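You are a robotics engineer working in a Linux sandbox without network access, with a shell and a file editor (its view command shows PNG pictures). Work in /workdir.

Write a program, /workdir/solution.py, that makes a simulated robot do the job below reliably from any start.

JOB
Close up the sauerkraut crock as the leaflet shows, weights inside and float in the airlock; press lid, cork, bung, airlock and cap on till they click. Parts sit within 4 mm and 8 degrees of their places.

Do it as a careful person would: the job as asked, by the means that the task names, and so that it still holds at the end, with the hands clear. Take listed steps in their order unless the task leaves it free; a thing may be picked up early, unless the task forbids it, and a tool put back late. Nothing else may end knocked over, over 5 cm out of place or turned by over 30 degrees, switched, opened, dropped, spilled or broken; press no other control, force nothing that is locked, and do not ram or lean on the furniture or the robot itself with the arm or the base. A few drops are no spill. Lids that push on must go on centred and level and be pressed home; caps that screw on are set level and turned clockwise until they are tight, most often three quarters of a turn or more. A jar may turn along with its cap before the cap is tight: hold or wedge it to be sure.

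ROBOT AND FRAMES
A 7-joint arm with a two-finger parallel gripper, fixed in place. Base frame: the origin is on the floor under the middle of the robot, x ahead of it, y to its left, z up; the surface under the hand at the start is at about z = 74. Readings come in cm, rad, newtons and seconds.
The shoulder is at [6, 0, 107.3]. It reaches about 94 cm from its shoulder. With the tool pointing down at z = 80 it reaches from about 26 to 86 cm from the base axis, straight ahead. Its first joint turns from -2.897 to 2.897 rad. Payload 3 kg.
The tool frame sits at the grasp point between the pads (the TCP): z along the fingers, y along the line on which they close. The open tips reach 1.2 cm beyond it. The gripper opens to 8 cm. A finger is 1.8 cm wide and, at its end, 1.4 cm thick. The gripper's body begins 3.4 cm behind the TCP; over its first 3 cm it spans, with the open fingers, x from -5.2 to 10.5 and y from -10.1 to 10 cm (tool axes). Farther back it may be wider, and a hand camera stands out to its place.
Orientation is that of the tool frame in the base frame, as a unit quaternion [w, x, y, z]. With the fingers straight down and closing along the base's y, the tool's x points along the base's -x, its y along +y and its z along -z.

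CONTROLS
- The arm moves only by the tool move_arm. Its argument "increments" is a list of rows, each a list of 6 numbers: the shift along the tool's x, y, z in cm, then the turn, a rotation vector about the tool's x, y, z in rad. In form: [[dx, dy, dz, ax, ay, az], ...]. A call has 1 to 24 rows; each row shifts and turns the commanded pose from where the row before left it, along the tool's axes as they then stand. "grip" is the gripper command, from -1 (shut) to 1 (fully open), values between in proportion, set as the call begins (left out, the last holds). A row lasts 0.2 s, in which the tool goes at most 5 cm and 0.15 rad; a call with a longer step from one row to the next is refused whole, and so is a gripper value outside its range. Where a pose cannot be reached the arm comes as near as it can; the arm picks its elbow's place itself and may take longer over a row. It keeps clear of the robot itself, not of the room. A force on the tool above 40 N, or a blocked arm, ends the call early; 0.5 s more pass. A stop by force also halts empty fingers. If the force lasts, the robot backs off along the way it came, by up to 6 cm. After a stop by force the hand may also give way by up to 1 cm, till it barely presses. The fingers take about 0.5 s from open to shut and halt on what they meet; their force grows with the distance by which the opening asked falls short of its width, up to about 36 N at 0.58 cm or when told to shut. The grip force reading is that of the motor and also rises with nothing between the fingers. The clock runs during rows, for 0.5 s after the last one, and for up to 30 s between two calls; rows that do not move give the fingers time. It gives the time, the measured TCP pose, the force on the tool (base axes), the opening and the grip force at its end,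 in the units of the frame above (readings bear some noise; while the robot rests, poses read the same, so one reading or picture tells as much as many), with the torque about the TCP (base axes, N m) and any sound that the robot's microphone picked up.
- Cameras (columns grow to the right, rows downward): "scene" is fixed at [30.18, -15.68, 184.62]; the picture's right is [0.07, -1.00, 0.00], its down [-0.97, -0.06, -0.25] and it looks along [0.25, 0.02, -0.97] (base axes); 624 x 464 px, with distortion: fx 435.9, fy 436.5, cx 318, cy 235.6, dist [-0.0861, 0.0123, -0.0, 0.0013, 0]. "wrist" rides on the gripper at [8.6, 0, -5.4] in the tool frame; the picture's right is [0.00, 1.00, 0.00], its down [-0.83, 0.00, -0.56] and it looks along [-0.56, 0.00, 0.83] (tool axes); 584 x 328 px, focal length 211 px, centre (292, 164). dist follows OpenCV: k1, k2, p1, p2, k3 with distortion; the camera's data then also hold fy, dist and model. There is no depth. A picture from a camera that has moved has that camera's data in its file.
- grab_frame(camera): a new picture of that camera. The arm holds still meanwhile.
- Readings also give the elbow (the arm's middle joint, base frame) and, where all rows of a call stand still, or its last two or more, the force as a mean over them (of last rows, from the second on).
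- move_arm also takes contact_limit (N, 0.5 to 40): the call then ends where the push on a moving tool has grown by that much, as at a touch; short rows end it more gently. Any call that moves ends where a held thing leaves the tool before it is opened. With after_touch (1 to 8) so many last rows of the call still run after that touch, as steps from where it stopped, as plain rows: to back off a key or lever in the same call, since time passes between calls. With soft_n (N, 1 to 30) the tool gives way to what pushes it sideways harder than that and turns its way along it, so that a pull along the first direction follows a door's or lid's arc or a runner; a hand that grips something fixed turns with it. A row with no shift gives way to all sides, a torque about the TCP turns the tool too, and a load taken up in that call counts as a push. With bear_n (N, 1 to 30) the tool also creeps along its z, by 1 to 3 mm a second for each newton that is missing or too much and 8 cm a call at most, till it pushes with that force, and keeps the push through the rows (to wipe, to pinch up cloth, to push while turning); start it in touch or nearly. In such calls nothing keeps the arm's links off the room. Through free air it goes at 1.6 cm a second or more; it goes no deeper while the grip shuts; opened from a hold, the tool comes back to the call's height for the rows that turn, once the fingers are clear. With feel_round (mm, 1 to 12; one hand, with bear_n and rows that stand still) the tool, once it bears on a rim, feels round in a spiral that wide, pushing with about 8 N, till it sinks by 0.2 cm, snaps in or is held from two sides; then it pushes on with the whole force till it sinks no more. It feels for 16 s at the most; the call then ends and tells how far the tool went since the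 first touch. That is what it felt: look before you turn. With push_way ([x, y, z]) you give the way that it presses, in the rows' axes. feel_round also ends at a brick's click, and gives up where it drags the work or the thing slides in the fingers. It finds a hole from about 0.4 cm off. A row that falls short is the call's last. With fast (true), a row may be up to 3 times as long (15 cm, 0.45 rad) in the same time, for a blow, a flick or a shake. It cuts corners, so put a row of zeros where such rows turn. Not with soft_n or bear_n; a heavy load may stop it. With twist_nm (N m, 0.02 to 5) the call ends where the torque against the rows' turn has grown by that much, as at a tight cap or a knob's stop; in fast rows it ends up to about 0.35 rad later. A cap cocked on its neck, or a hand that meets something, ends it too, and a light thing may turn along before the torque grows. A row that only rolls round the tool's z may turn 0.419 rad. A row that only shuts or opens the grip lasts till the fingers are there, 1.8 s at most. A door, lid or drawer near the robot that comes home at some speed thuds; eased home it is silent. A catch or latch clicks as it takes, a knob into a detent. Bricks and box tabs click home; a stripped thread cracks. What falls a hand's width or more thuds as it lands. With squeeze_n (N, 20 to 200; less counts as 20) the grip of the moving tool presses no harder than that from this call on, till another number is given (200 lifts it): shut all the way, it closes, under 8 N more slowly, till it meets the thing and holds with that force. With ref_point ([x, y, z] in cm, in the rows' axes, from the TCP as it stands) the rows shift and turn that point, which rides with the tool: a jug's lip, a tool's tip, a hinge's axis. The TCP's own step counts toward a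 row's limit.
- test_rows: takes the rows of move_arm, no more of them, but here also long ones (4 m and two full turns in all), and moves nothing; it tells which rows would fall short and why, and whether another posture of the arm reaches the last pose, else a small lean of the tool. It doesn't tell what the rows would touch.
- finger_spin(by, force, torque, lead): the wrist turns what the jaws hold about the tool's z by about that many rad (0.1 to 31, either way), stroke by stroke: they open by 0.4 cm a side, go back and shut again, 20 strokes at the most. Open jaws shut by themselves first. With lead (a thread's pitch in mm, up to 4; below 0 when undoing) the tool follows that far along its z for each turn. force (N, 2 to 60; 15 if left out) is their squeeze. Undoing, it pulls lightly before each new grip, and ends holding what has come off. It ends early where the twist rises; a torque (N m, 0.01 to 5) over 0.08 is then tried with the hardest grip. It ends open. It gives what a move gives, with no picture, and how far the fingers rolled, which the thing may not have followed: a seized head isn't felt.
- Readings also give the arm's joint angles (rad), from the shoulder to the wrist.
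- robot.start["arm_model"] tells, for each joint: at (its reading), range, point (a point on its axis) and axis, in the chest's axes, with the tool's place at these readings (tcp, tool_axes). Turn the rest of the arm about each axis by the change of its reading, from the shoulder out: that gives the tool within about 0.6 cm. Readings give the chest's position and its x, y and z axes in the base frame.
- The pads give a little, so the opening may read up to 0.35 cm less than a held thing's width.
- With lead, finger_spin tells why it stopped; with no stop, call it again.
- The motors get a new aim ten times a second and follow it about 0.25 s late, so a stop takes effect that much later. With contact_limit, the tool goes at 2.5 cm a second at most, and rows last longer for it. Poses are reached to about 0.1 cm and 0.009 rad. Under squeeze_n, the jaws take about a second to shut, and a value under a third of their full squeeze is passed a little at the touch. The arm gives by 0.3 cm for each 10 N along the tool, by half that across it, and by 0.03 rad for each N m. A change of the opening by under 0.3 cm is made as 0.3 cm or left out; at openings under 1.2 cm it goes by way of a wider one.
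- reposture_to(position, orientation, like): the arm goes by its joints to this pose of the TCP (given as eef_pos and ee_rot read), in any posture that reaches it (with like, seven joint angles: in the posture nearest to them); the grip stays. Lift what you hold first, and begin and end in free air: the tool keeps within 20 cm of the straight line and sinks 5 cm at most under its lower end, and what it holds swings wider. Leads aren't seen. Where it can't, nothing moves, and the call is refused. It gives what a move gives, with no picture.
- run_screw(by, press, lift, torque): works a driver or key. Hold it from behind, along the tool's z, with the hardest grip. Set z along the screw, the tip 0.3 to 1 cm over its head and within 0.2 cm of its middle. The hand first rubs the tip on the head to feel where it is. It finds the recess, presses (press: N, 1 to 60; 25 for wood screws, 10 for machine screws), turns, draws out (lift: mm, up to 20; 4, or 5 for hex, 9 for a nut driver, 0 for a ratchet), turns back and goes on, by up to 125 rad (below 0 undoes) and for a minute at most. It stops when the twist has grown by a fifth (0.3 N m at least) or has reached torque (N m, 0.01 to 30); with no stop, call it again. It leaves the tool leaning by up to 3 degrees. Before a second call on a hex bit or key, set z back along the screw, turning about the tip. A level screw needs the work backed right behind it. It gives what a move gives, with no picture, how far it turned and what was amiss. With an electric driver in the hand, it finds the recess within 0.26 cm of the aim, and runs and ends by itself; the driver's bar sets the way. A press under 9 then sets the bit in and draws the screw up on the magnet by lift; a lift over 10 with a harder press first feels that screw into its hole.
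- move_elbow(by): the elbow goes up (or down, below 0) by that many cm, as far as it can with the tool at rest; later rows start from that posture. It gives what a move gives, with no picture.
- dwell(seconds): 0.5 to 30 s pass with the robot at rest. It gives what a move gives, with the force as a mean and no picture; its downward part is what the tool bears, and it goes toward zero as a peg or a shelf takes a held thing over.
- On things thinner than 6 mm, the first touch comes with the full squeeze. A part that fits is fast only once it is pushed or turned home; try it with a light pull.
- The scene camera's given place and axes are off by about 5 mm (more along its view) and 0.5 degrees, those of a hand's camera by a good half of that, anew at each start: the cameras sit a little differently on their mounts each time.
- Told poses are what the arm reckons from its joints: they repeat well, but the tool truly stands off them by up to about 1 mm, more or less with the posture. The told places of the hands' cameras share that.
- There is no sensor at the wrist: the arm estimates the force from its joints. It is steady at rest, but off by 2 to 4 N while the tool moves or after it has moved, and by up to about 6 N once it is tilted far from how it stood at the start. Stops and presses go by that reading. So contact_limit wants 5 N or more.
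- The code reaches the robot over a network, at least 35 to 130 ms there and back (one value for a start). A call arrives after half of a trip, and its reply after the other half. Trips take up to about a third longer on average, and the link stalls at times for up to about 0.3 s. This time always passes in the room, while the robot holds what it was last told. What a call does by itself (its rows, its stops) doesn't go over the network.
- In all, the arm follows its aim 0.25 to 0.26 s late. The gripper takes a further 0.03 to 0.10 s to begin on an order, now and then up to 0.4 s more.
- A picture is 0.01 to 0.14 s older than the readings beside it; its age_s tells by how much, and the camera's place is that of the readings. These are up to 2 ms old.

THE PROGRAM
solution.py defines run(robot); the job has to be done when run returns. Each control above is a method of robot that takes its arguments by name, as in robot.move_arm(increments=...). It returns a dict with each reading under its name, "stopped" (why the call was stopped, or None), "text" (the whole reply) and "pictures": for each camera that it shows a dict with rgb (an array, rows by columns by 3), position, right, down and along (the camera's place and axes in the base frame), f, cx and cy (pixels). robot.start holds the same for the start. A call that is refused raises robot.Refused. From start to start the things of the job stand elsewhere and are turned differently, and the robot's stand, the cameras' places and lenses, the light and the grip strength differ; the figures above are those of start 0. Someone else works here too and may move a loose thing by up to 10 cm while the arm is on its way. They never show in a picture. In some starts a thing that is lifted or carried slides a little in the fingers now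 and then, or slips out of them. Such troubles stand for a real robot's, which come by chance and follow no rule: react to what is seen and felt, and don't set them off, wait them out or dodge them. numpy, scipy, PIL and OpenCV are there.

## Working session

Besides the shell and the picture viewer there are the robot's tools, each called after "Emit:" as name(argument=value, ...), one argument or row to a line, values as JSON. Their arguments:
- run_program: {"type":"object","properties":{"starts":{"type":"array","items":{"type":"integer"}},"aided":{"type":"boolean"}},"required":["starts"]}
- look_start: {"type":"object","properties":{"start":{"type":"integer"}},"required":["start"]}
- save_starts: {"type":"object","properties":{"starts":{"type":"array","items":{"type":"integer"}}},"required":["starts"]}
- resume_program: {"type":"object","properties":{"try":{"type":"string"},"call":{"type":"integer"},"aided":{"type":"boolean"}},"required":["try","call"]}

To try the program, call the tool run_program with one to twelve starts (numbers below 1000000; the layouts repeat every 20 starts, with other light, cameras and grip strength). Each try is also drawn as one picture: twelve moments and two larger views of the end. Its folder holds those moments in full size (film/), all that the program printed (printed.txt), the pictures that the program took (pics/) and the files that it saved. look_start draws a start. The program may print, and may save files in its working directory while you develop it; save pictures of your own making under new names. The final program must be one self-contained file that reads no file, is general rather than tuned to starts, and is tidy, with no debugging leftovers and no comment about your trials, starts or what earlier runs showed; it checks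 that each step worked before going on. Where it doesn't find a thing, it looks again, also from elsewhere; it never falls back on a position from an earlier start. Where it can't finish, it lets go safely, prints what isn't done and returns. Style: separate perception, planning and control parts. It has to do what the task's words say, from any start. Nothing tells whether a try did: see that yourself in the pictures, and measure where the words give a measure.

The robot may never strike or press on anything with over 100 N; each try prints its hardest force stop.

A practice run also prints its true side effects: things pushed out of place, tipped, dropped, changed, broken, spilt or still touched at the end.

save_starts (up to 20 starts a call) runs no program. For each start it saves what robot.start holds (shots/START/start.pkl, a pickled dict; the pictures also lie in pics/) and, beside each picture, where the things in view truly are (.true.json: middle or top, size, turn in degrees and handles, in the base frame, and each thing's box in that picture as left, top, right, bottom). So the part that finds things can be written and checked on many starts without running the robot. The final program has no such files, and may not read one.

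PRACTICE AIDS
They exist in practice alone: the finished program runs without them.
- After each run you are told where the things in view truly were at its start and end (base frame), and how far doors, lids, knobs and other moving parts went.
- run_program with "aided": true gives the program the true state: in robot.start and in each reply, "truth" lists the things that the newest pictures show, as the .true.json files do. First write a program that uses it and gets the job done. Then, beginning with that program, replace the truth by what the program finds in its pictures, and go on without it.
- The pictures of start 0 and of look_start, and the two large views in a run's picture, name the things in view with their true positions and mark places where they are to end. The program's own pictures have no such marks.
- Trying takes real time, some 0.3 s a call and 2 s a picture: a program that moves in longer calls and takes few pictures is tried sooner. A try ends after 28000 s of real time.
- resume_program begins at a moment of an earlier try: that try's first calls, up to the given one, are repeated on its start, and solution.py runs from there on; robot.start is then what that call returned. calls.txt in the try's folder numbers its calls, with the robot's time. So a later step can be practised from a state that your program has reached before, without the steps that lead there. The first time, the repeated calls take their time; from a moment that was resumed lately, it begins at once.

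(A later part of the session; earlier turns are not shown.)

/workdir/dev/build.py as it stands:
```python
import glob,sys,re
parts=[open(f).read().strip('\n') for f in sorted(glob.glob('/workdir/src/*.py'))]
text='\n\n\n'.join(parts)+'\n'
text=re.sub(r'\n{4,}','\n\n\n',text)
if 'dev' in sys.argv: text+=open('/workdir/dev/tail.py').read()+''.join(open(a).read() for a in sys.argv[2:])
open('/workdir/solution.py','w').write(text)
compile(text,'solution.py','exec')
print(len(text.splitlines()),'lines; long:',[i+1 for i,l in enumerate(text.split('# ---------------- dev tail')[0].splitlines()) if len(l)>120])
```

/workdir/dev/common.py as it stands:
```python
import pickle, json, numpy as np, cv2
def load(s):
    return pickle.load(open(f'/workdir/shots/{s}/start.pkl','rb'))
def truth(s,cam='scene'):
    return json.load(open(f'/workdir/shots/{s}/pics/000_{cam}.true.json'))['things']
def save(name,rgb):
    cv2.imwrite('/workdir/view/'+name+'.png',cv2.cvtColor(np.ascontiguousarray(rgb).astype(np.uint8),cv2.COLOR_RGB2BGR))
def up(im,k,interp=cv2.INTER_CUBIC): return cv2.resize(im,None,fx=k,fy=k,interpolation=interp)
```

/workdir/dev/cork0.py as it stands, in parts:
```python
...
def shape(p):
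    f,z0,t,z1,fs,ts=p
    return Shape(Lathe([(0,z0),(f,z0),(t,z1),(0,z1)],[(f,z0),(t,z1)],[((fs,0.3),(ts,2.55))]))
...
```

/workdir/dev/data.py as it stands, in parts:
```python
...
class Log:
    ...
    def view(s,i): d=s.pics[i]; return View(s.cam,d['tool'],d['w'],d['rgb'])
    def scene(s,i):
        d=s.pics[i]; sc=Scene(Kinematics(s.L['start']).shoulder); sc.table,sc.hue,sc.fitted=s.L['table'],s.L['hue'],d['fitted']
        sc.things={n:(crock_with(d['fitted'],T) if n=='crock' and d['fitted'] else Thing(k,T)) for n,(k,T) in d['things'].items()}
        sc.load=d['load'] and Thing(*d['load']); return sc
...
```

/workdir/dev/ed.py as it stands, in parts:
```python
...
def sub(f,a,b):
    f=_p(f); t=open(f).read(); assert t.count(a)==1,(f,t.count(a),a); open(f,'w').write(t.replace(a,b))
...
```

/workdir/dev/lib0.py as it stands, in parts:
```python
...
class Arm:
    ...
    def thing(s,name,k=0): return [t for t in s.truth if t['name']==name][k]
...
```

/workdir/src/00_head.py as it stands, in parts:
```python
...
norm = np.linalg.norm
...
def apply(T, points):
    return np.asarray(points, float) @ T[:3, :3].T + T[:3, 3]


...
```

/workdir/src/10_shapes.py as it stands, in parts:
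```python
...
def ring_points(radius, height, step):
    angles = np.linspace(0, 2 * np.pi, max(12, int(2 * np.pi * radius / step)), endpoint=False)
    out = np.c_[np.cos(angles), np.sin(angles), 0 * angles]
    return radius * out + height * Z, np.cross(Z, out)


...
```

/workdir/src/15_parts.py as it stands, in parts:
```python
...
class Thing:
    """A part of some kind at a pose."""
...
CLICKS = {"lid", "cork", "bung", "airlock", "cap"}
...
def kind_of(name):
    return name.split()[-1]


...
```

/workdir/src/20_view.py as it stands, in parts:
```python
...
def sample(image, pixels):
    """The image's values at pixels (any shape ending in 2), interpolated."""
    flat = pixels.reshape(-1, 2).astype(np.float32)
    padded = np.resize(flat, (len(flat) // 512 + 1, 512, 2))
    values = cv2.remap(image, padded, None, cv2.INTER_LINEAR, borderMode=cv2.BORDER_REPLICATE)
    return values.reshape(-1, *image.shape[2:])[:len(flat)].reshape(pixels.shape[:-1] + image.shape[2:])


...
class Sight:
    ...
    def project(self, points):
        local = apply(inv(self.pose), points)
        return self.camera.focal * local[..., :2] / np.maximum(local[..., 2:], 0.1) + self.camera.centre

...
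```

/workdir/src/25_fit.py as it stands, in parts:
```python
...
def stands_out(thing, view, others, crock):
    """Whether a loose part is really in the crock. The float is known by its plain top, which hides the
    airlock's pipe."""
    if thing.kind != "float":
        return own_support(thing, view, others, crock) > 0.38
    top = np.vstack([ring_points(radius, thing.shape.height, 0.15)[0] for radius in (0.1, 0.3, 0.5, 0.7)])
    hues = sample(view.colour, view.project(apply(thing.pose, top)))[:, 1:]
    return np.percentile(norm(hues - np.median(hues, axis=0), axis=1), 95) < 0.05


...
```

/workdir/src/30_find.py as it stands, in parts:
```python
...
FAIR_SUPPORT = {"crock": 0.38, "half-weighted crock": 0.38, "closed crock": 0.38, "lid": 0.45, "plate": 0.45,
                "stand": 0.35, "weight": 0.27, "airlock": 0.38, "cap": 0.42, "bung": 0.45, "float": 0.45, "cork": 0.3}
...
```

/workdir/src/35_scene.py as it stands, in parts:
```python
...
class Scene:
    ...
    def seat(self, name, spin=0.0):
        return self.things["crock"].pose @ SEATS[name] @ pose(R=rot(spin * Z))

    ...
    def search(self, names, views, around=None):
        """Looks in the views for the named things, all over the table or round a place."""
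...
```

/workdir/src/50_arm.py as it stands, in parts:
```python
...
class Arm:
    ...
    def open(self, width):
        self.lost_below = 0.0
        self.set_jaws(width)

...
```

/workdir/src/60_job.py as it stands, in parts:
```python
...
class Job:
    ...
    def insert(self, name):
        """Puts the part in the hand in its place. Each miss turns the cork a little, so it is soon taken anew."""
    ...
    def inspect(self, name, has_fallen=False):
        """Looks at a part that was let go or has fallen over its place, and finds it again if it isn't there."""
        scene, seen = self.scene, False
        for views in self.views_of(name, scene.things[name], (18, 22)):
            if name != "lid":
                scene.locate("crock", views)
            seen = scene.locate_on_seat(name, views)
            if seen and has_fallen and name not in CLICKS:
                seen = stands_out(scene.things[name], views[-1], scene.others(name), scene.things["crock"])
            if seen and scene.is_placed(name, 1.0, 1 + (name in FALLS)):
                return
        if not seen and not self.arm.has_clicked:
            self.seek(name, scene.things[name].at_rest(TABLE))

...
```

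```bash
cd /workdir/dev && cat > v.py <<'E'
import sys,re; sys.path.insert(0,'/workdir/dev')
from data import *
import collections
S=collections.defaultdict(list)
def plain(thing,view):
    top = np.vstack([ring_points(radius, thing.shape.height, 0.15)[0] for radius in (0.1, 0.3, 0.5, 0.7)])
    hues = sample(view.colour, view.project(apply(thing.pose, top)))[:, 1:]
    return np.percentile(norm(hues - np.median(hues, axis=0), axis=1), 95)
pres=[];absn=[]
for p in sorted(glob.glob('/workdir/runs/0[23]*_start*')):
    if not os.path.exists(p+'/trace.txt') or int(p.split('/')[-1][:3])<28: continue
    T=open(p+'/trace.txt').read().splitlines()
    L=None; pic=None
    for l in T:
        m=re.search(r' pic (\d+)',l)
        if m: pic=int(m[1])
        m=re.search(r'locate_on_seat ([a-z ]+) \(\d+s\) (\w+).* sup \[([^\]]*)\]',l)
        if m:
            S[m[1]].append((float(m[3].split()[-1]),m[2],p[-11:]))
            if m[1] in('float','airlock'):
                L=L or Log(p); v=L.view(pic); sc=L.scene(pic)
                th=sc.things[m[1]] if m[1]=='float' else Thing('float',sc.seat('float'))
                (pres if m[1]=='float' else absn).append(plain(th,v))
for k,v in S.items(): print(k,0.8*FAIR_SUPPORT[kind_of(k)],len(v),sorted(v)[:5])
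print(np.sort(pres)); print(np.sort(absn))
E
python v.py
```

```text
plate 0.36000000000000004 35 [(0.57, 'True', '030_start35'), (0.68, 'True', '030_start35'), (0.68, 'True', '032_start51'), (0.69, 'True', '030_start21'), (0.69, 'True', '030_start29')]
first weight 0.21600000000000003 34 [(0.54, 'True', '031_start43'), (0.55, 'True', '030_start36'), (0.56, 'True', '031_start41'), (0.56, 'True', '031_start46'), (0.57, 'True', '031_start35')]
second weight 0.21600000000000003 34 [(0.49, 'True', '031_start43'), (0.55, 'True', '031_start44'), (0.56, 'True', '032_start53'), (0.57, 'True', '032_start54'), (0.57, 'True', '032_start57')]
lid 0.36000000000000004 35 [(-0.0, 'False', '030_start35'), (0.04, 'False', '030_start35'), (0.82, 'True', '031_start35'), (0.83, 'True', '030_start29'), (0.83, 'True', '031_start43')]
cork 0.24 68 [(0.06, 'False', '031_start48'), (0.13, 'False', '030_start22'), (0.16, 'False', '030_start21'), (0.27, 'True', '030_start21'), (0.27, 'True', '030_start22')]
bung 0.36000000000000004 32 [(0.79, 'True', '031_start40'), (0.8, 'True', '030_start22'), (0.8, 'True', '030_start27'), (0.8, 'True', '031_start35'), (0.8, 'True', '032_start59')]
airlock 0.30400000000000005 32 [(0.56, 'True', '031_start44'), (0.57, 'True', '030_start21'), (0.57, 'True', '030_start29'), (0.57, 'True', '032_start51'), (0.58, 'True', '030_start22')]
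float 0.36000000000000004 33 [(0.15, 'False', '032_start60'), (0.17, 'False', '032_start60'), (0.39, 'True', '030_start20'), (0.41, 'True', '031_start40'), (0.45, 'True', '030_start28')]
cap 0.336 31 [(0.83, 'True', '031_start42'), (0.83, 'True', '032_start54'), (0.83, 'True', '032_start57'), (0.84, 'True', '030_start21'), (0.84, 'True', '030_start22')]
[0.006 0.006 0.006 0.007 0.008 0.008 0.008 0.01  0.01  0.012 0.013 0.014 0.014 0.014 0.015 0.015 0.015 0.015 0.015 0.016 0.016 0.017 0.017 0.017 0.018 0.018 0.018 0.018 0.019 0.02  0.021 0.021 0.021]
[0.132 0.138 0.147 0.154 0.157 0.159 0.16  0.163 0.164 0.165 0.166 0.168 0.168 0.169 0.171 0.172 0.175 0.179 0.18  0.181 0.181 0.183 0.183 0.188 0.189 0.198 0.201 0.201 0.21  0.297 0.298 0.301]
```

```bash
cd /workdir/dev && for s in 56 59 60; do echo == $s; awk '/> fit cork/,/> fit bung/' ../runs/032_start$s/trace.txt | grep -E "follow_load|note_touch|direct_pick|locate crock|!!|feel_for|locate_on|snap" | cut -c1-210; done
```

```text
== 56
 173  254.0     < direct_pick cork (0s) None
 173  254.0       < direct_pick cork (0s) 2.1 [ 60. 180.]
 200  297.3     < direct_pick cork (0s) 2.3 [ 60. 180.]
 215  316.6       < follow_load (0s) True held [-1.96  0.01  1.85] at [40.39 38.25 81.94] err [-0.01 -0.05  0.04] tilt 85.2/85 yaw -125/126.0 sup 0.56
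 222  326.4       < follow_load (0s) True held [-1.95  0.01  1.85] at [ 62.36 -14.35  91.74] err [-0.04  0.05  0.04] tilt 0.1/2 yaw 30/-136.0 sup 0.45
 222  326.4       < locate crock (0s) True at [ 64.77 -10.18  79.89] err [-0.03  0.02 -0.11] tilt 0.0/0 yaw -120/-91.0 sup [0.84] n [325]
 225  328.7       < follow_load (0s) True held [-1.93  0.01  1.92] at [ 62.38 -14.35  90.05] err [-0.02  0.05  0.05] tilt 0.4/2 yaw 30/-136.0 sup 0.54
 225  328.7       < locate crock (0s) True at [ 64.78 -10.17  79.9 ] err [-0.02  0.03 -0.1 ] tilt 0.0/0 yaw -120/-91.0 sup [0.82] n [353]
 225  328.7     > feel_for_hole cork
 228  333.6       < note_touch (0s) [-0.01 -0.02  0.8 ] rim 0.95 False
 231  337.9       < note_touch (0s) [-0.09  0.08  0.88] rim 0.95 False
 234  341.8       < note_touch (0s) [0.19 0.01 0.97] rim 0.95 False
 237  345.6       < note_touch (0s) [-0.14 -0.13  0.93] rim 0.95 False
 244  352.6       < locate crock (0s) True at [ 64.76 -10.18  79.9 ] err [-0.04  0.02 -0.1 ] tilt 0.0/0 yaw -120/-91.0 sup [0.89] n [359]
 244  352.6     !! Setback it doesn't go in
 244  352.6   !! Setback it doesn't go in
 259  378.3     < direct_pick cork (0s) 1.0 [ 60. 180.]
 274  398.6       < follow_load (0s) True held [-2.03 -0.    1.86] at [42.62 37.66 81.97] err [ 0.02 -0.14  0.07] tilt 85.0/84 yaw -74/172.0 sup 0.57
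 282  409.5       < follow_load (0s) True held [-2.04 -0.    1.82] at [ 62.27 -14.4   91.74] err [-0.03 -0.    0.14] tilt 0.2/1 yaw 15/-151.0 sup 0.49
 282  409.5       < locate crock (0s) True at [ 64.79 -10.2   79.9 ] err [-0.01 -0.   -0.1 ] tilt 0.0/0 yaw -120/-91.0 sup [0.84] n [300]
 285  411.8       < follow_load (0s) True held [-2.04 -0.    1.81] at [ 62.32 -14.47  90.02] err [-0.08  0.03  0.12] tilt 0.5/1 yaw 15/-151.0 sup 0.43
 285  411.8       < locate crock (0s) True at [ 64.78 -10.18  79.9 ] err [-0.02  0.02 -0.1 ] tilt 0.0/0 yaw -120/-91.0 sup [0.83] n [325]
 285  411.8     > feel_for_hole cork
 288  418.3       < note_touch (0s) [-0.05 -0.01  0.35] rim 0.95 True
 295  426.5       < locate crock (0s) True at [ 64.76 -10.18  79.89] err [-0.04  0.02 -0.11] tilt 0.0/0 yaw -120/-91.0 sup [0.83] n [296]
 295  426.5       < locate_on_seat cork (0s) True at [ 62.32 -14.41  88.64] err [ 0.02 -0.01  0.14] tilt 0.1/0 yaw 14/-151.0 off [0.02 0.01 0.36] sup [0.4] n [29]
 301  437.7       . move 10 {'bear_n': 30} p [ 62.34 -14.46  90.97] F [-10.   2.  30.] w 0.0  ['heard: snap']
 306  441.9       < locate crock (0s) True at [ 64.77 -10.19  79.88] err [-0.03  0.01 -0.12] tilt 0.0/0 yaw -120/-91.0 sup [0.83] n [296]
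 306  441.9       < locate_on_seat cork (0s) True at [ 62.34 -14.5   88.64] err [ 0.04 -0.1   0.24] tilt 0.1/0 yaw 14/-151.0 off [ 0.01 -0.05  0.37] sup [0.31] n [29]
== 59
 192  308.7     < direct_pick cork (0s) 2.6 [ 70. 180.]
 208  333.4       < follow_load (0s) True held [-2.21 -0.    1.44] at [54.58 -3.4  93.22] err [-0.02  0.    0.02] tilt 84.4/85 yaw 109/-76.0 sup 0.54
 215  342.3       < follow_load (0s) True held [-2.36  0.    1.06] at [ 64.71 -17.27  91.71] err [-0.19  0.03  0.01] tilt 0.6/8 yaw 31/-168.0 sup 0.66
 215  342.3       < locate crock (0s) True at [ 67.46 -12.84  79.88] err [-0.04  0.06 -0.12] tilt 0.0/0 yaw -119/7.0 sup [0.82] n [323]
 218  344.6       < follow_load (0s) True held [-2.33  0.09  1.14] at [ 65.18 -17.12  90.02] err [-0.12 -0.02 -0.08] tilt 1.9/7 yaw 31/-169.0 sup 0.59
 218  344.6       < locate crock (0s) True at [ 67.45 -12.85  79.89] err [-0.05  0.05 -0.11] tilt 0.0/0 yaw -120/7.0 sup [0.74] n [352]
 218  344.6     > feel_for_hole cork
 221  350.0       < note_touch (0s) [-0.1 -0.1  0.7] rim 0.95 False
 224  354.0       < note_touch (0s) [ 0.01 -0.01  0.87] rim 0.95 False
 227  357.8       < note_touch (0s) [-0.06  0.2   0.99] rim 0.95 False
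 230  361.5       < note_touch (0s) [0.17 0.17 1.  ] rim 0.95 False
 237  369.1       < locate crock (0s) True at [ 67.46 -12.85  79.88] err [-0.04  0.05 -0.12] tilt 0.0/0 yaw -119/7.0 sup [0.87] n [350]
 237  369.1     !! Setback it doesn't go in
 237  369.1   !! Setback it doesn't go in
 251  393.7     < direct_pick cork (0s) 1.0 [ 70. 180.]
 266  414.2       < follow_load (0s) True held [-2.13  0.    1.4 ] at [57.06 15.24 81.89] err [-0.04  0.04 -0.01] tilt 85.0/85 yaw -102/5.0 sup 0.58
 275  426.6       < follow_load (0s) True held [-2.1  -0.02  1.47] at [ 65.13 -17.05  91.71] err [ 0.03  0.05 -0.29] tilt 0.3/3 yaw 46/-148.0 sup 0.54
 275  426.6       < locate crock (0s) True at [ 67.44 -12.88  79.87] err [-0.06  0.02 -0.13] tilt 0.0/0 yaw -119/7.0 sup [0.83] n [347]
 278  428.9       < follow_load (0s) True held [-2.09 -0.1   1.49] at [ 65.03 -17.05  90.06] err [ 0.03  0.15 -0.34] tilt 1.5/2 yaw 45/-148.0 sup 0.59
 278  428.9       < locate crock (0s) True at [ 67.46 -12.85  79.88] err [-0.04  0.05 -0.12] tilt 0.0/0 yaw -119/7.0 sup [0.79] n [383]
 278  428.9     > feel_for_hole cork
 281  436.6       < note_touch (0s) [ 0.08  0.03 -0.03] rim 0.95 True
 288  444.6       < locate crock (0s) True at [ 67.5  -12.84  79.87] err [-0.    0.06 -0.13] tilt 0.0/0 yaw -119/7.0 sup [0.79] n [284]
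 288  444.6       < locate_on_seat cork (0s) True at [ 65.14 -17.21  88.24] err [ 0.04 -0.01 -0.26] tilt 0.1/0 yaw 45/-149.0 off [ 0.03 -0.09 -0.02] sup [0.44] n [29]
 294  456.3       . move 10 {'bear_n': 30} p [ 65.22 -17.23  90.94] F [-6.  0. 30.] w 0.0  ['heard: snap']
 299  461.4       < locate crock (0s) True at [ 67.47 -12.83  79.88] err [-0.03  0.07 -0.12] tilt 0.0/0 yaw -119/7.0 sup [0.78] n [280]
 299  461.4       < locate_on_seat cork (0s) True at [ 65.14 -17.17  88.24] err [ 0.04  0.03 -0.16] tilt 0.1/0 yaw 45/-149.0 off [ 0.06 -0.07 -0.02] sup [0.41] n [29]
== 60
 203  288.3     < direct_pick cork (0s) 1.1 [ 70. 180.]
 219  310.4       < follow_load (0s) True held [-2.11 -0.03  1.52] at [76.81 16.19 81.77] err [ 0.01 -0.01 -0.23] tilt 85.4/86 yaw 171/-12.0 sup 0.46
 226  320.3       < follow_load (0s) True held [-2.24  0.04  1.14] at [ 40.48 -14.65  91.82] err [-0.02 -0.05 -0.08] tilt 1.9/3 yaw 75/-121.0 sup 0.55
 226  320.3       < locate crock (0s) True at [ 44.88 -11.83  79.94] err [-0.02 -0.03 -0.06] tilt 0.0/0 yaw -151/-174.0 sup [0.8] n [295]
 229  322.6       < follow_load (0s) True held [-2.23 -0.1   1.15] at [ 40.56 -14.25  90.13] err [-0.14 -0.05 -0.07] tilt 2.6/3 yaw 74/-121.0 sup 0.54
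 229  322.6       < locate crock (0s) True at [ 44.89 -11.84  79.95] err [-0.01 -0.04 -0.05] tilt 0.0/0 yaw -151/-174.0 sup [0.75] n [325]
 229  322.6     > feel_for_hole cork
 232  327.2       < note_touch (0s) [-0.07 -0.02  0.71] rim 0.95 False
 235  331.1       < note_touch (0s) [0.1  0.03 0.89] rim 0.95 False
 238  334.9       < note_touch (0s) [ 0.03 -0.18  0.89] rim 0.95 False
 241  338.9       < note_touch (0s) [0.   0.21 0.91] rim 0.95 False
 247  344.2       < locate crock (0s) True at [ 44.87 -11.84  79.95] err [-0.03 -0.04 -0.05] tilt 0.0/0 yaw -151/-174.0 sup [0.85] n [359]
 247  344.2     !! Setback it doesn't go in
 247  344.2   !! Setback it doesn't go in
 262  368.4     < direct_pick cork (0s) 1.0 [ 70. 180.]
 277  388.9       < follow_load (0s) True held [-2.28 -0.07  1.31] at [46.68 34.41 81.93] err [-0.02  0.01  0.03] tilt 85.5/85 yaw -84/27.0 sup 0.54
 286  400.7       < follow_load (0s) True held [-2.29 -0.08  1.28] at [ 40.66 -14.35  91.78] err [ 0.06  0.05 -0.02] tilt 0.3/1 yaw 74/-127.0 sup 0.56
 286  400.7       < locate crock (0s) True at [ 44.9  -11.83  79.94] err [ 0.   -0.03 -0.06] tilt 0.0/0 yaw -151/-174.0 sup [0.8] n [286]
 289  403.0       < follow_load (0s) True held [-2.29 -0.03  1.28] at [ 40.62 -14.23  90.09] err [ 0.02 -0.03 -0.01] tilt 1.0/1 yaw 75/-127.0 sup 0.43
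 289  403.0       < locate crock (0s) True at [ 44.89 -11.83  79.94] err [-0.01 -0.03 -0.06] tilt 0.0/0 yaw -151/-174.0 sup [0.76] n [319]
 289  403.0     > feel_for_hole cork
 292  409.3       < note_touch (0s) [-0.01  0.03  0.19] rim 0.95 True
 298  415.3       < locate crock (0s) True at [ 44.86 -11.81  79.96] err [-0.04 -0.01 -0.04] tilt 0.0/0 yaw -150/-174.0 sup [0.79] n [381]
 298  415.3       < locate_on_seat cork (0s) True at [ 40.54 -14.21  88.51] err [-0.06 -0.01  0.01] tilt 0.7/0 yaw 74/-127.0 off [-0.07  0.02  0.16] sup [0.35] n [55]
 304  426.2       . move 10 {'bear_n': 30} p [ 40.6  -14.19  90.94] F [-5.  5. 31.] w 0.0  ['heard: snap']
 309  430.0       < locate crock (0s) True at [ 44.89 -11.79  79.95] err [-0.01  0.01 -0.05] tilt 0.0/0 yaw -151/-174.0 sup [0.78] n [334]
 309  430.0       < locate_on_seat cork (0s) True at [ 40.52 -14.2   88.52] err [-0.08  0.    0.12] tilt 1.8/0 yaw 74/-127.0 off [-0.13 -0.04  0.18] sup [0.48] n [54]
```

```bash
cd /workdir && cat src/42_grasps.py src/45_plan.py
```

```text
# For each kind: its width between the pads, how far out from its axis they take it, and how high
# over its foot the fingertips end.
GRIPS = {"plate": (1.8, 0.0, 1.9), "weight": (1.2, 3.1, 1.72), "lid": (4.4, 0.0, 1.77), "cork": (2.0, 0.0, 1.2),
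         "bung": (2.5, 0.0, 1.7), "airlock": (3.6, 0.0, 4.7), "float": (2.2, 0.0, 2.0), "cap": (4.3, 0.0, 0.14)}
SLACK = 0.9  # how much wider than a part the jaws open to let it go
SPINS = np.arange(-np.pi, np.pi, 15 * DEG)

# tool: the hand's pose; held: the part's pose in the shut hand; style: what grasps that are alike at
# the crock have in common, or None for one that only serves to move the part on the table.
Grasp = collections.namedtuple("Grasp", "tool held width opening cost style")


def tip_reach(R, opening, way):
    """How far the fingertips of a hand with the axes R reach from the TCP along that way."""
    return (hand_corners(opening)[[0, 3]] @ R.T @ way).max()


def grasp_at(thing, point, R, width, spare, cost, style, short=0.0):
    """The grasp at a point and with axes in the thing's frame, drawn back across the closing line by short,
    or till the fingertips clear the table; None if the pads would then hold too little."""
    tool, opening = thing.pose @ pose(point, R), min(width + spare, 8.0)
    back = unit(Z - tool[:3, 1] * tool[2, 1])
    rise = max((TABLE + 0.12 + tip_reach(tool[:3, :3], opening, -Z) - tool[2, 3]) / back[2], short)
    if rise and tip_reach(tool[:3, :3], opening, -back) - rise < 0.5:
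        return None
    tool = shifted(tool, rise * back)
    return Grasp(tool, inv(tool) @ thing.pose, width, opening, cost, style)


def askew(thing, point, angle):
    """The thing as jaws leave it that close at that angle to it round a point of its frame."""
    return thing.moved(displacement(np.r_[0, 0, 0, angle * Z], np.eye(3), apply(thing.pose, point)))


def upright_grasp(thing, spin, pitch):
    """Round the axis, with the fingers well away from the lid's small collar."""
    width, _, tip = GRIPS[thing.kind]
    R, is_lid = tool_axes(spin, pitch), thing.kind == "lid"
    if is_lid and abs(np.sin(spin)) > 0.6:
        return None
    return grasp_at(thing, (tip + tip_reach(R, 0.0, -Z)) * Z, R, width, 2.0, (pitch / 0.4) ** 2, (pitch, spin * is_lid))


def rib_grasp(thing, spin, pitch, skew):
    """Across a weight's rib; along it or askew only to move the weight on the table."""
    width, out, tip = GRIPS["weight"]
    R, across = tool_axes(spin, pitch), abs(np.sin(spin)) > 0.5
    point = (0, out if across else out + 0.2, tip + tip_reach(R, 0.0, -Z))
    return grasp_at(askew(thing, point, skew), point, R, width if across else 3.2, 2.0 + 2 * abs(skew),
                    (pitch / 0.4) ** 2 + 8 * abs(skew) + (not across), (pitch, spin) if across and not skew else None)


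def side_grasp(thing, lean, flip, roll, skew, share, short):
    """Across a lying part at that share of its length, or, with no share, in the grip in which it is
    fitted, best with flip, which has the camera over it. The fingers lean from its axis by lean and stop
    short of it by short."""
    width, _, tip = GRIPS[thing.kind]
    R = rot(roll * Z) @ tool_axes(0, lean) @ rot(flip * Z)
    if not share and (lean > 1.3 or skew or short):
        return None
    point = (share * thing.shape.height or tip + tip_reach(R, 0.0, -Z)) * Z
    by_stem = thing.kind == "airlock" and point[2] < 3
    if by_stem and (lean < 1.3 or abs(skew) > 0.45):
        return None
    is_awkward = by_stem or not (share or flip)
    cost = 4 * abs(roll) + 8 * abs(skew) + 0.3 * abs(lean - np.pi / 2) + 2 * short + 3 * is_awkward
    return grasp_at(askew(thing, point, skew), point, R, 0.9 if by_stem else width,
                    (1.2 if roll else 2.0) + 2.5 * abs(skew), cost, None if share else (lean, flip), short)


def end_grasp(thing, side, pitch, skew):
    """End to end on a lying part."""
    turned = askew(thing, thing.shape.middle, skew)
    R = turned.pose[:3, :3].T @ tool_axes(heading(turned.pose[:3, 2]) + side * np.pi / 2, pitch)
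    return grasp_at(turned, thing.shape.middle, R, thing.shape.height, 2.0,
                    2 + (pitch / 0.6) ** 2 + 8 * abs(skew), None)


def corner_grasp(thing, side, pitch, slant):
    """From corner to corner on the lying airlock's cup, since the pads slide off its sloping end."""
    R = thing.pose[:3, :3].T @ tool_axes(heading(thing.pose[:3, 2]) + side * np.pi / 2 + slant, pitch)
    return grasp_at(thing, 5.5 * Z, R, 6.0, 2.0, 2 + (pitch / 0.6) ** 2, None)


def turning_grasp(thing, spin, flip):
    """On a part that stands on its head, as far aslant as the table allows, and with room for the
    fingertips once it is laid on its side."""
    width, _, tip = GRIPS[thing.kind]
    R = tool_axes(0, (149 if flip else 131) * DEG) @ rot(flip * Z)
    aside = max(tip_reach(R, 0.0, X) + 0.2 - width / 2, 0.5)
    return grasp_at(thing.turned(spin), (-aside, 0, tip), R, width, 2.0, 0.0, None)


def grasps(thing, thorough):
    """The grasps to be tried on a thing: the plain ones, or many more."""
    pitches = np.arange(-48, 49, 4 if thorough else 12) * DEG
    skews = np.arange(-3, 4) / 3 if thorough else np.zeros(1)
    if thing.lies:
        is_airlock = thing.kind == "airlock"
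        shares = (0, 0.48, 0.65) + (0.16,) * is_airlock if thorough else (0, 0.6)
        leans, shorts = np.arange(50, 131, 10) * DEG, (0, 0.6) if thorough else [0]
        sorts = {side_grasp: (leans, (0, np.pi), (0, -0.27, 0.27), 0.6 * skews, shares, shorts)}
        if is_airlock:
            sorts[corner_grasp] = ((-1, 1), pitches, (-0.63, 0.63))
        else:
            sorts[end_grasp] = ((-1, 1), pitches, 0.3 * skews)
    elif thing.is_upturned:
        sorts = {turning_grasp: (SPINS, (0, np.pi))}
    elif thing.kind == "weight":
        sorts = {rib_grasp: (SPINS[::6], pitches, 0.45 * skews)}
    else:
        sorts = {upright_grasp: (SPINS, pitches)}
    options = (sort(thing, *choice) for sort, choices in sorts.items() for choice in itertools.product(*choices))
    return [grasp for grasp in options if grasp]


CARRYING_HEIGHT = 7.0
BERTH = 15.0  # how far from the crock's axis a load is kept while it is lower than the crock's top
STROKE = 4.0


def box_distances(boxes, points):
    """Signed distance from each box to the nearest of the points."""
    if not len(points):
        return np.full(len(boxes), 9.0)
    out = np.abs(points[None] - boxes.mean(axis=1)[:, None]) - (boxes[:, 1] - boxes[:, 0])[:, None] / 2
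    return (norm(np.maximum(out, 0), axis=2) + np.minimum(out.max(axis=2), 0)).min(axis=1)


def headroom(tool, load):
    """How high over the table the lowest point of the hand or its load is."""
    points = hand_corners(6.0).reshape(-1, 3)
    return apply(tool, points if load is None else np.vstack([points, load.points]))[:, 2].min() - TABLE


class Room:
    """The free space round some things. Past the table's edge there may be a wall."""

    def __init__(self, things, table, shoulder):
        self.tree = cKDTree(np.vstack([np.zeros((1, 3))] + [thing.points for thing in things]))
        self.table, self.shoulder = table, shoulder

    def gaps(self, tool, opening):
        """The gaps from the fingers to the things, and from the hand's body to the things or the table."""
        near = self.tree.data[self.tree.query_ball_point(apply(tool, (0, 0, -7)), 16)]
        gaps = box_distances(hand_boxes(opening), apply(inv(tool), near))
        lowest = apply(tool, hand_corners(opening)[FINGER_BOXES:])[..., 2].min()
        return gaps[:FINGER_BOXES].min(), min(gaps[FINGER_BOXES:].min(), lowest - TABLE)

    def arm_gap(self, balls):
        """The gap from the forearm and the wrist to the things, the table and what lies past its edge."""
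        free = np.minimum(self.tree.query(balls, distance_upper_bound=20)[0], balls[:, 2] - TABLE)
        inside = np.maximum(depth_within(self.table, balls) + 3, 56 - norm((balls - self.shoulder)[:, :2], axis=1))
        return (np.minimum(free, inside) - BALL_RADII).min()

    def load_gap(self, tool, load):
        return self.tree.query(apply(tool, load.points[::5]))[0].min()


def crowding(gap, least, ample):
    """The cost of a gap: none if it is ample, infinite under the least."""
    return np.inf if gap < least else 2.5 * (max(ample - gap, 0) / (ample - least)) ** 2


def travel(a, b):
    return 0.12 * np.abs(a - b).sum(axis=-1)


def in_steps(stops, step):
    """Postures from the first stop to the last, no joint turning more than step at a time."""
    counts = [int(np.abs(b - a).max() / step) + 2 for a, b in zip(stops, stops[1:])]
    return np.vstack(stops[:1] + [np.linspace(a, b, count)[1:] for a, b, count in zip(stops, stops[1:], counts)])


# The hand comes in at high in that posture and goes on by hover to goal.
Way = collections.namedtuple("Way", "cost posture high hover goal")
Pick = collections.namedtuple("Pick", "cost grasp way")


class Planner:
    """Chooses grasps, ways and viewpoints for the scene as it is known."""

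    def __init__(self, kinematics, camera, scene):
        self.kin, self.camera, self.scene = kinematics, camera, scene

    def room(self, *without):
        return Room(self.scene.others(*without), self.scene.table, self.kin.shoulder)

    def drawn_in(self, tool, reach=74.0):
        """The pose shifted level toward the shoulder till its wrist is within that reach."""
        wrist = apply(tool, -21 * Z) - self.kin.shoulder
        out = norm(wrist[:2])
        return shifted(tool, -level(heading(wrist)) * max(out - np.sqrt(max(reach ** 2 - wrist[2] ** 2, 0)), 0))

    def raised(self, tool, load=None):
        """The pose lifted till the hand and its load would pass over the crock."""
        crock = self.scene.things["crock"].shape if "crock" in self.scene.things else SHAPES["crock"]
        return self.drawn_in(shifted(tool, max(crock.height + 3.5 - headroom(tool, load), 2.0) * Z))

    def carrying(self, tool, opening):
        """The pose from which the load is carried off: low, so that it can't fall far, if there is room."""
        low = self.drawn_in(shifted(tool, max(CARRYING_HEIGHT - headroom(tool, self.scene.load), 0) * Z))
        _, costs = self.free_poses([low, between(tool, low, 0.5)], opening, 1.8)
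        return low if np.isfinite(costs).all() else self.raised(tool, self.scene.load)

    def ways(self, goals, hovers, openings, room, load=None):
        """For each goal the way there; its cost is infinite where it is blocked or out of reach."""
        highs = [self.raised(hover, load) for hover in hovers]
        costs, q = np.zeros(len(goals)), self.kin.seeds(np.array(goals))
        for poses, share in ((goals, 1.0), (hovers, 0.5), (highs, 0.2)):
            for i in np.flatnonzero(np.isfinite(costs)):
                fingers, body = room.gaps(poses[i], openings[i])
                costs[i] += share * (crowding(fingers, 0.05, 0.3 if load else 1.2) + crowding(body, 0.4, 2.0))
            left = np.flatnonzero(np.isfinite(costs))
            if len(left):
                q[left], strain = self.kin.inverse([poses[i] for i in left], q[left])
                crowded = [crowding(room.arm_gap(balls), 0.0, 4.0) for balls in self.kin.balls(q[left])]
                costs[left] += share * (strain + crowded)
        return [Way(*each) for each in zip(costs, q, highs, hovers, goals)]

    def picks(self, name, thing, posture):
        """The grasps that the hand can get to, the best first. It comes in along its fingers, where
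        the camera shows the part, or else straight down."""
        picks, room = [], self.room(name)
        least = min(room.load_gap(np.eye(4), thing) - 0.1, 0.5)
        for thorough, from_above in ((False, False), (True, False), (True, True)):
            options = [grasp for grasp in grasps(thing, thorough)
                       if room.load_gap(grasp.tool, Thing(thing.kind, grasp.held)) > least]
            goals = [grasp.tool for grasp in options]
            hovers = [shifted(goal, 5 * Z) if from_above else goal @ pose(-6 * Z) for goal in goals]
            ways = self.ways(goals, hovers, [grasp.opening for grasp in options], room) if options else []
            picks += [Pick(grasp.cost + way.cost + from_above + travel(way.posture, posture), grasp, way)
                      for grasp, way in zip(options, ways) if np.isfinite(way.cost)]
            if any(pick.cost < 4 for pick in picks):
                break
        return sorted(picks, key=lambda pick: pick.cost)

    def set_downs(self, name, load, places, opening, height):
        """The ways to bring a load, given in the hand's frame, down from that height to each place."""
        goals = [place @ inv(load.pose) for place in places]
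        hovers = [shifted(goal, height * Z) for goal in goals]
        return self.ways(goals, hovers, [opening] * len(goals), self.room(name), load)

    def fitting(self, name, load, width, posture, spins=SPINS):
        """The best way to fit the load in the crock, and how far it is then turned on its seat."""
        crock = self.scene.things["crock"]
        spins = [0.0] if name == "second weight" else spins
        places = [shifted(self.scene.seat(name, spin), FALLS.get(name, 0.0) * Z) for spin in spins]
        ways = self.set_downs(name, load, places, width + SLACK, entry_depth(name) + 1.0)
        costs = np.array([way.cost + travel(way.posture, posture) for way in ways])
        if name == "first weight":
            opposite = [shifted(way.goal, 2 * (crock.middle - way.goal[:3, 3]) * [1, 1, 0]) for way in ways]
            costs += self.kin.inverse(opposite)[1]
        if name == "lid":
            costs += [1.5 * max(place[:3, 0] @ unit(crock.middle - self.kin.shoulder) + 0.3, 0) for place in places]
        best = costs.argmin()
        return ways[best]._replace(cost=costs[best]), spins[best]

    def direct_pick(self, name, picks):
        """The pick from which the part is best fitted at once, with the cost of both; or None."""
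        best, tried = None, set()
        for pick in picks:
            if pick.grasp.style is None or pick.grasp.style in tried or (best and pick.cost >= best.cost):
                continue
            tried.add(pick.grasp.style)
            load = Thing(kind_of(name), pick.grasp.held)
            cost = pick.cost + self.fitting(name, load, pick.grasp.width, pick.way.posture)[0].cost
            if cost < (best.cost if best else np.inf):
                best = pick._replace(cost=cost)
        return best

    def free_spots(self, name, near):
        """Places on the table within easy reach and far from other things, the best first."""
        spots = np.array([self.kin.shoulder * [1, 1, 0] + out * level(azimuth) + TABLE * Z
                          for out in (42, 48, 54, 60, 66) for azimuth in np.arange(-60, 100, 6) * DEG])
        free = np.minimum(self.room(name).tree.query(spots)[0], depth_within(self.scene.table, spots))
        from_crock = norm((spots - self.scene.things["crock"].middle)[:, :2], axis=1)
        costs = (np.maximum(14 - free, 0) / 3 + np.maximum(28 - from_crock, 0) / 4
                 + np.abs(norm((spots - self.kin.shoulder)[:, :2], axis=1) - 54) / 12 + norm(spots - near, axis=1) / 60)
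        return [spots[i] for i in np.argsort(costs) if free[i] > SHAPES[kind_of(name)].reach + 3]

    def lay_downs(self, name, load, taken, opening, posture):
        """Good ways to lay a load on a free spot as it was taken, or on its side if it stood on its head;
        each with the part as it will lie."""
        for spot in self.free_spots(name, taken.middle)[:8:2]:
            there = taken.moved(pose(spot - taken.middle)).at_rest(TABLE)
            if there.is_upturned:
                short_of_level = (4 if there.kind == "cap" else 12) * DEG
                there = Thing(there.kind, pose(spot) @ LYING[there.kind]).turned(short_of_level, Y)
                there = there.moved(pose((TABLE - there.points[:, 2].min()) * Z))
            places = [there.turned(spin) for spin in SPINS]
            ways = self.set_downs(name, load, [place.pose for place in places], opening, 2.0)
            facing = np.array([place.pose[:3, 2] @ unit((spot - self.kin.shoulder) * [1, 1, 0]) for place in places])
            costs = [way.cost + travel(way.posture, posture) for way in ways] + 1.5 * facing
            yield from ((ways[i], places[i]) for i in np.argsort(costs)[:2] if np.isfinite(costs[i]))

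    def parking(self, name, picks):
        """A pick and a way to lay the part down where it can be taken as it is fitted; or None."""
        for pick in picks[:12:3]:
            load = Thing(kind_of(name), pick.grasp.held)
            for way, place in self.lay_downs(name, load, load.moved(pick.grasp.tool), pick.grasp.opening,
                                             pick.way.posture):
                if self.direct_pick(name, self.picks(name, place.at_rest(TABLE), way.posture)):
                    return pick, way
        return None

    def stroke(self, name, posture):
        """For a part that lies crosswise near the end of the arm's reach: the best way to set the shut
        fingertips on or past its crest, and the pose to draw them to so that it rolls nearer. Else None."""
        part = self.scene.things[name]
        across, outward = unit(np.cross(Z, part.pose[:3, 2])), (part.middle - self.kin.shoulder) * [1, 1, 0]
        if not part.lies or norm(outward) < 76 or abs(across @ unit(outward)) < 0.5:
            return None
        across *= np.sign(across @ outward)
        strokes, gains, radius = [], [], GRIPS[part.kind][0] / 2
        for past, share, yaw, pitch, flip in itertools.product(
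                np.arange(-1, 4) * 0.2 * radius, (0.45, 0.6), heading(outward) + np.array([-0.3, 0, 0.3]),
                np.arange(24, 46, 3) * DEG, (0, np.pi)):
            crest = apply(part.pose, share * part.shape.height * Z) + radius * Z
            edge = crest + past * across - (0.3 + 0.4 * max(past, 0)) * Z
            strokes.append([pose(edge - pull * across, tool_axes(yaw, pitch - 0.03 * pull))
                            @ pose(-FINGERTIP_EDGE, rot(flip * Z)) for pull in (0, STROKE)])
            gains.append(past + min(abs(np.sin(yaw - heading(across))), 0.4))
        starts, ends = (self.ways(tools, [shifted(tool, 2 * Z) for tool in tools], [0.0] * len(tools), self.room(name))
                        for tools in zip(*strokes))
        costs = [start.cost + end.cost + travel(start.posture, posture) - 3 * gain
                 for start, end, gain in zip(starts, ends, gains)]
        best = np.argmin(costs)
        return (starts[best], ends[best].goal) if np.isfinite(costs[best]) else None

    def gets_harder(self, name, posture):
        """Whether a part will be hard to get at once the parts before it are on the crock, and is no harder now."""
        def best(planner):
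            return min([pick.cost for pick in planner.picks(name, self.scene.things[name], posture)] + [np.inf])

        later = best(Planner(self.kin, self.camera, self.scene.foreseen(name)))
        return later > 6 and best(self) <= later + 0.5

    def thumb_press(self, name, opening, posture):
        """The best way to set the fingertips on a part's top from above."""
        part, room = self.scene.things[name], self.room("crock", name)
        top = apply(part.pose, part.shape.height * Z)
        goals = [pose(top + tip_reach(R, 0.0, -Z) * Z, R) for R in map(tool_axes, SPINS[::2])]
        ways = self.ways(goals, [shifted(goal, 1.5 * Z) for goal in goals], [opening] * len(goals), room)
        return min(ways, key=lambda way: way.cost + travel(way.posture, posture))

    def transit_gap(self, room, tool, balls, opening):
        """The least gap round the arm, the hand and its load in free air. Within the berth it counts as narrow."""
        load = self.scene.load
        gaps = [*room.gaps(tool, opening), room.arm_gap(balls), headroom(tool, load) / 2]
        if load:
            crock = self.scene.things["crock"]
            beside = norm((apply(tool, load.middle) - crock.middle)[:2]) - load.shape.reach - BERTH
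            gaps += [room.load_gap(tool, load), max(beside, headroom(tool, load) - crock.shape.height, 1.5)]
        return min(gaps)

    def free_poses(self, tools, opening, gap):
        """Postures for poses in free air, and their cost, which is infinite with less than that gap."""
        room, (q, costs) = self.room(), self.kin.inverse(tools)
        for i, balls in enumerate(self.kin.balls(q)):
            if np.isfinite(costs[i]):
                costs[i] += crowding(self.transit_gap(room, tools[i], balls, opening), gap, 2 * gap)
        return q, costs

    def viewpoint(self, name, thing, distance, opening, posture, used=()):
        """A posture that shows a thing well, steeply from above and from no side used before; or None."""
        azimuth, mount = heading(thing.middle - self.kin.shoulder), self.camera.mount
        rays = [(side, -0.15, 1) for side in ((0, -0.85, 0.85) if self.scene.load else (0,))]
        tools = []
        for ray, yaw, pitch in itertools.product(rays, np.arange(-3, 5) * 0.6, (-0.7, -0.45, -0.2, 0.05, 0.3)):
            R = tool_axes(azimuth + yaw, pitch)
            tools.append(pose(thing.middle - R @ apply(mount, distance * unit(ray)), R))
        q, costs = self.free_poses(tools, opening, 2.5)
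        for i in np.flatnonzero(np.isfinite(costs)):
            sight = Sight(self.camera, tools[i], opening)
            back = sight.eye - thing.middle
            costs[i] += (travel(q[i], posture) + 2 * angle_between(back, Z) ** 2
                         + 8 * (1 - sight.share_shown(thing, self.scene.in_the_way(name, tools[i])))
                         + sum(12 * max(0.5 - angle_between(back, eye - thing.middle), 0) for eye in used))
        return q[costs.argmin()] if np.isfinite(costs.min()) else None

    def station(self, out, azimuth, height, pitch, opening):
        """The posture that holds the camera at that place round the shoulder, or None if it isn't safe."""
        R = tool_axes(azimuth, pitch)
        eye = self.kin.shoulder * [1, 1, 0] + out * level(azimuth) + (TABLE + height) * Z
        q, costs = self.free_poses([pose(eye - R @ self.camera.mount[:3, 3], R)], opening, 2.0)
        return q[0] if np.isfinite(costs[0]) else None

    def spare_gap(self, room, postures, opening):
        """By how much the gaps along a route exceed 3 cm, or near its ends the gaps that it has there."""
        tools = self.kin.forward(postures)[0]
        gaps = np.array([self.transit_gap(room, *each, opening) for each in zip(tools, self.kin.balls(postures))])
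        from_ends = norm(tools[:, None, :3, 3] - tools[[0, -1], :3, 3], axis=2)
        return (gaps - np.minimum((gaps[[0, -1]] - 0.3 + 0.1 * from_ends).min(axis=1), 3.0)).min()

    def route(self, start, end, opening):
        """Postures in short steps from start to end: straight, or else up and drawn in on the way."""
        room, tried = self.room(), []
        for shares, rise, reach in (((), 0, 0), ((0.5,), 8, 66), ((0.1, 0.9), 8, 60), ((0,), 18, 70),
                                    ((0, 0.5, 1), 16, 50)):
            stops = [start + share * (end - start) for share in shares]
            if stops:
                tools = [self.drawn_in(shifted(tool, rise * Z), reach) for tool in self.kin.forward(np.array(stops))[0]]
                stops = list(self.kin.inverse(tools, stops)[0])
            stops = [start] + stops + [end]
            tried.append((self.spare_gap(room, in_steps(stops, 0.04), opening), in_steps(stops, 0.9)[1:]))
            if tried[-1][0] > 0:
                break
        return max(tried, key=lambda each: each[0])[1]
```

```bash
cd /workdir && cat dev/ed.py && cat > /tmp/e.py <<'E'
import sys; sys.path.insert(0,'/workdir/dev')
from ed import *
sub('60_job','''            if seen and has_fallen and name not in CLICKS:
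''','''            if name == "float" or (seen and has_fallen and name not in CLICKS):
''')
sub('25_fit',"axis=1), 95) < 0.05","axis=1), 95) < 0.06")
E
python /tmp/e.py && python dev/build.py dev
```

```text
def _p(f): return '/workdir/'+f if '/' in f else f'/workdir/src/{f}.py'
def sub(f,a,b):
    f=_p(f); t=open(f).read(); assert t.count(a)==1,(f,t.count(a),a); open(f,'w').write(t.replace(a,b))
def span(f,a,b,new):
    f=_p(f); t=open(f).read(); i=t.index(a); j=t.index(b,i+1) if b else len(t); open(f,'w').write(t[:i]+new+t[j:])
2180 lines; long: []
```

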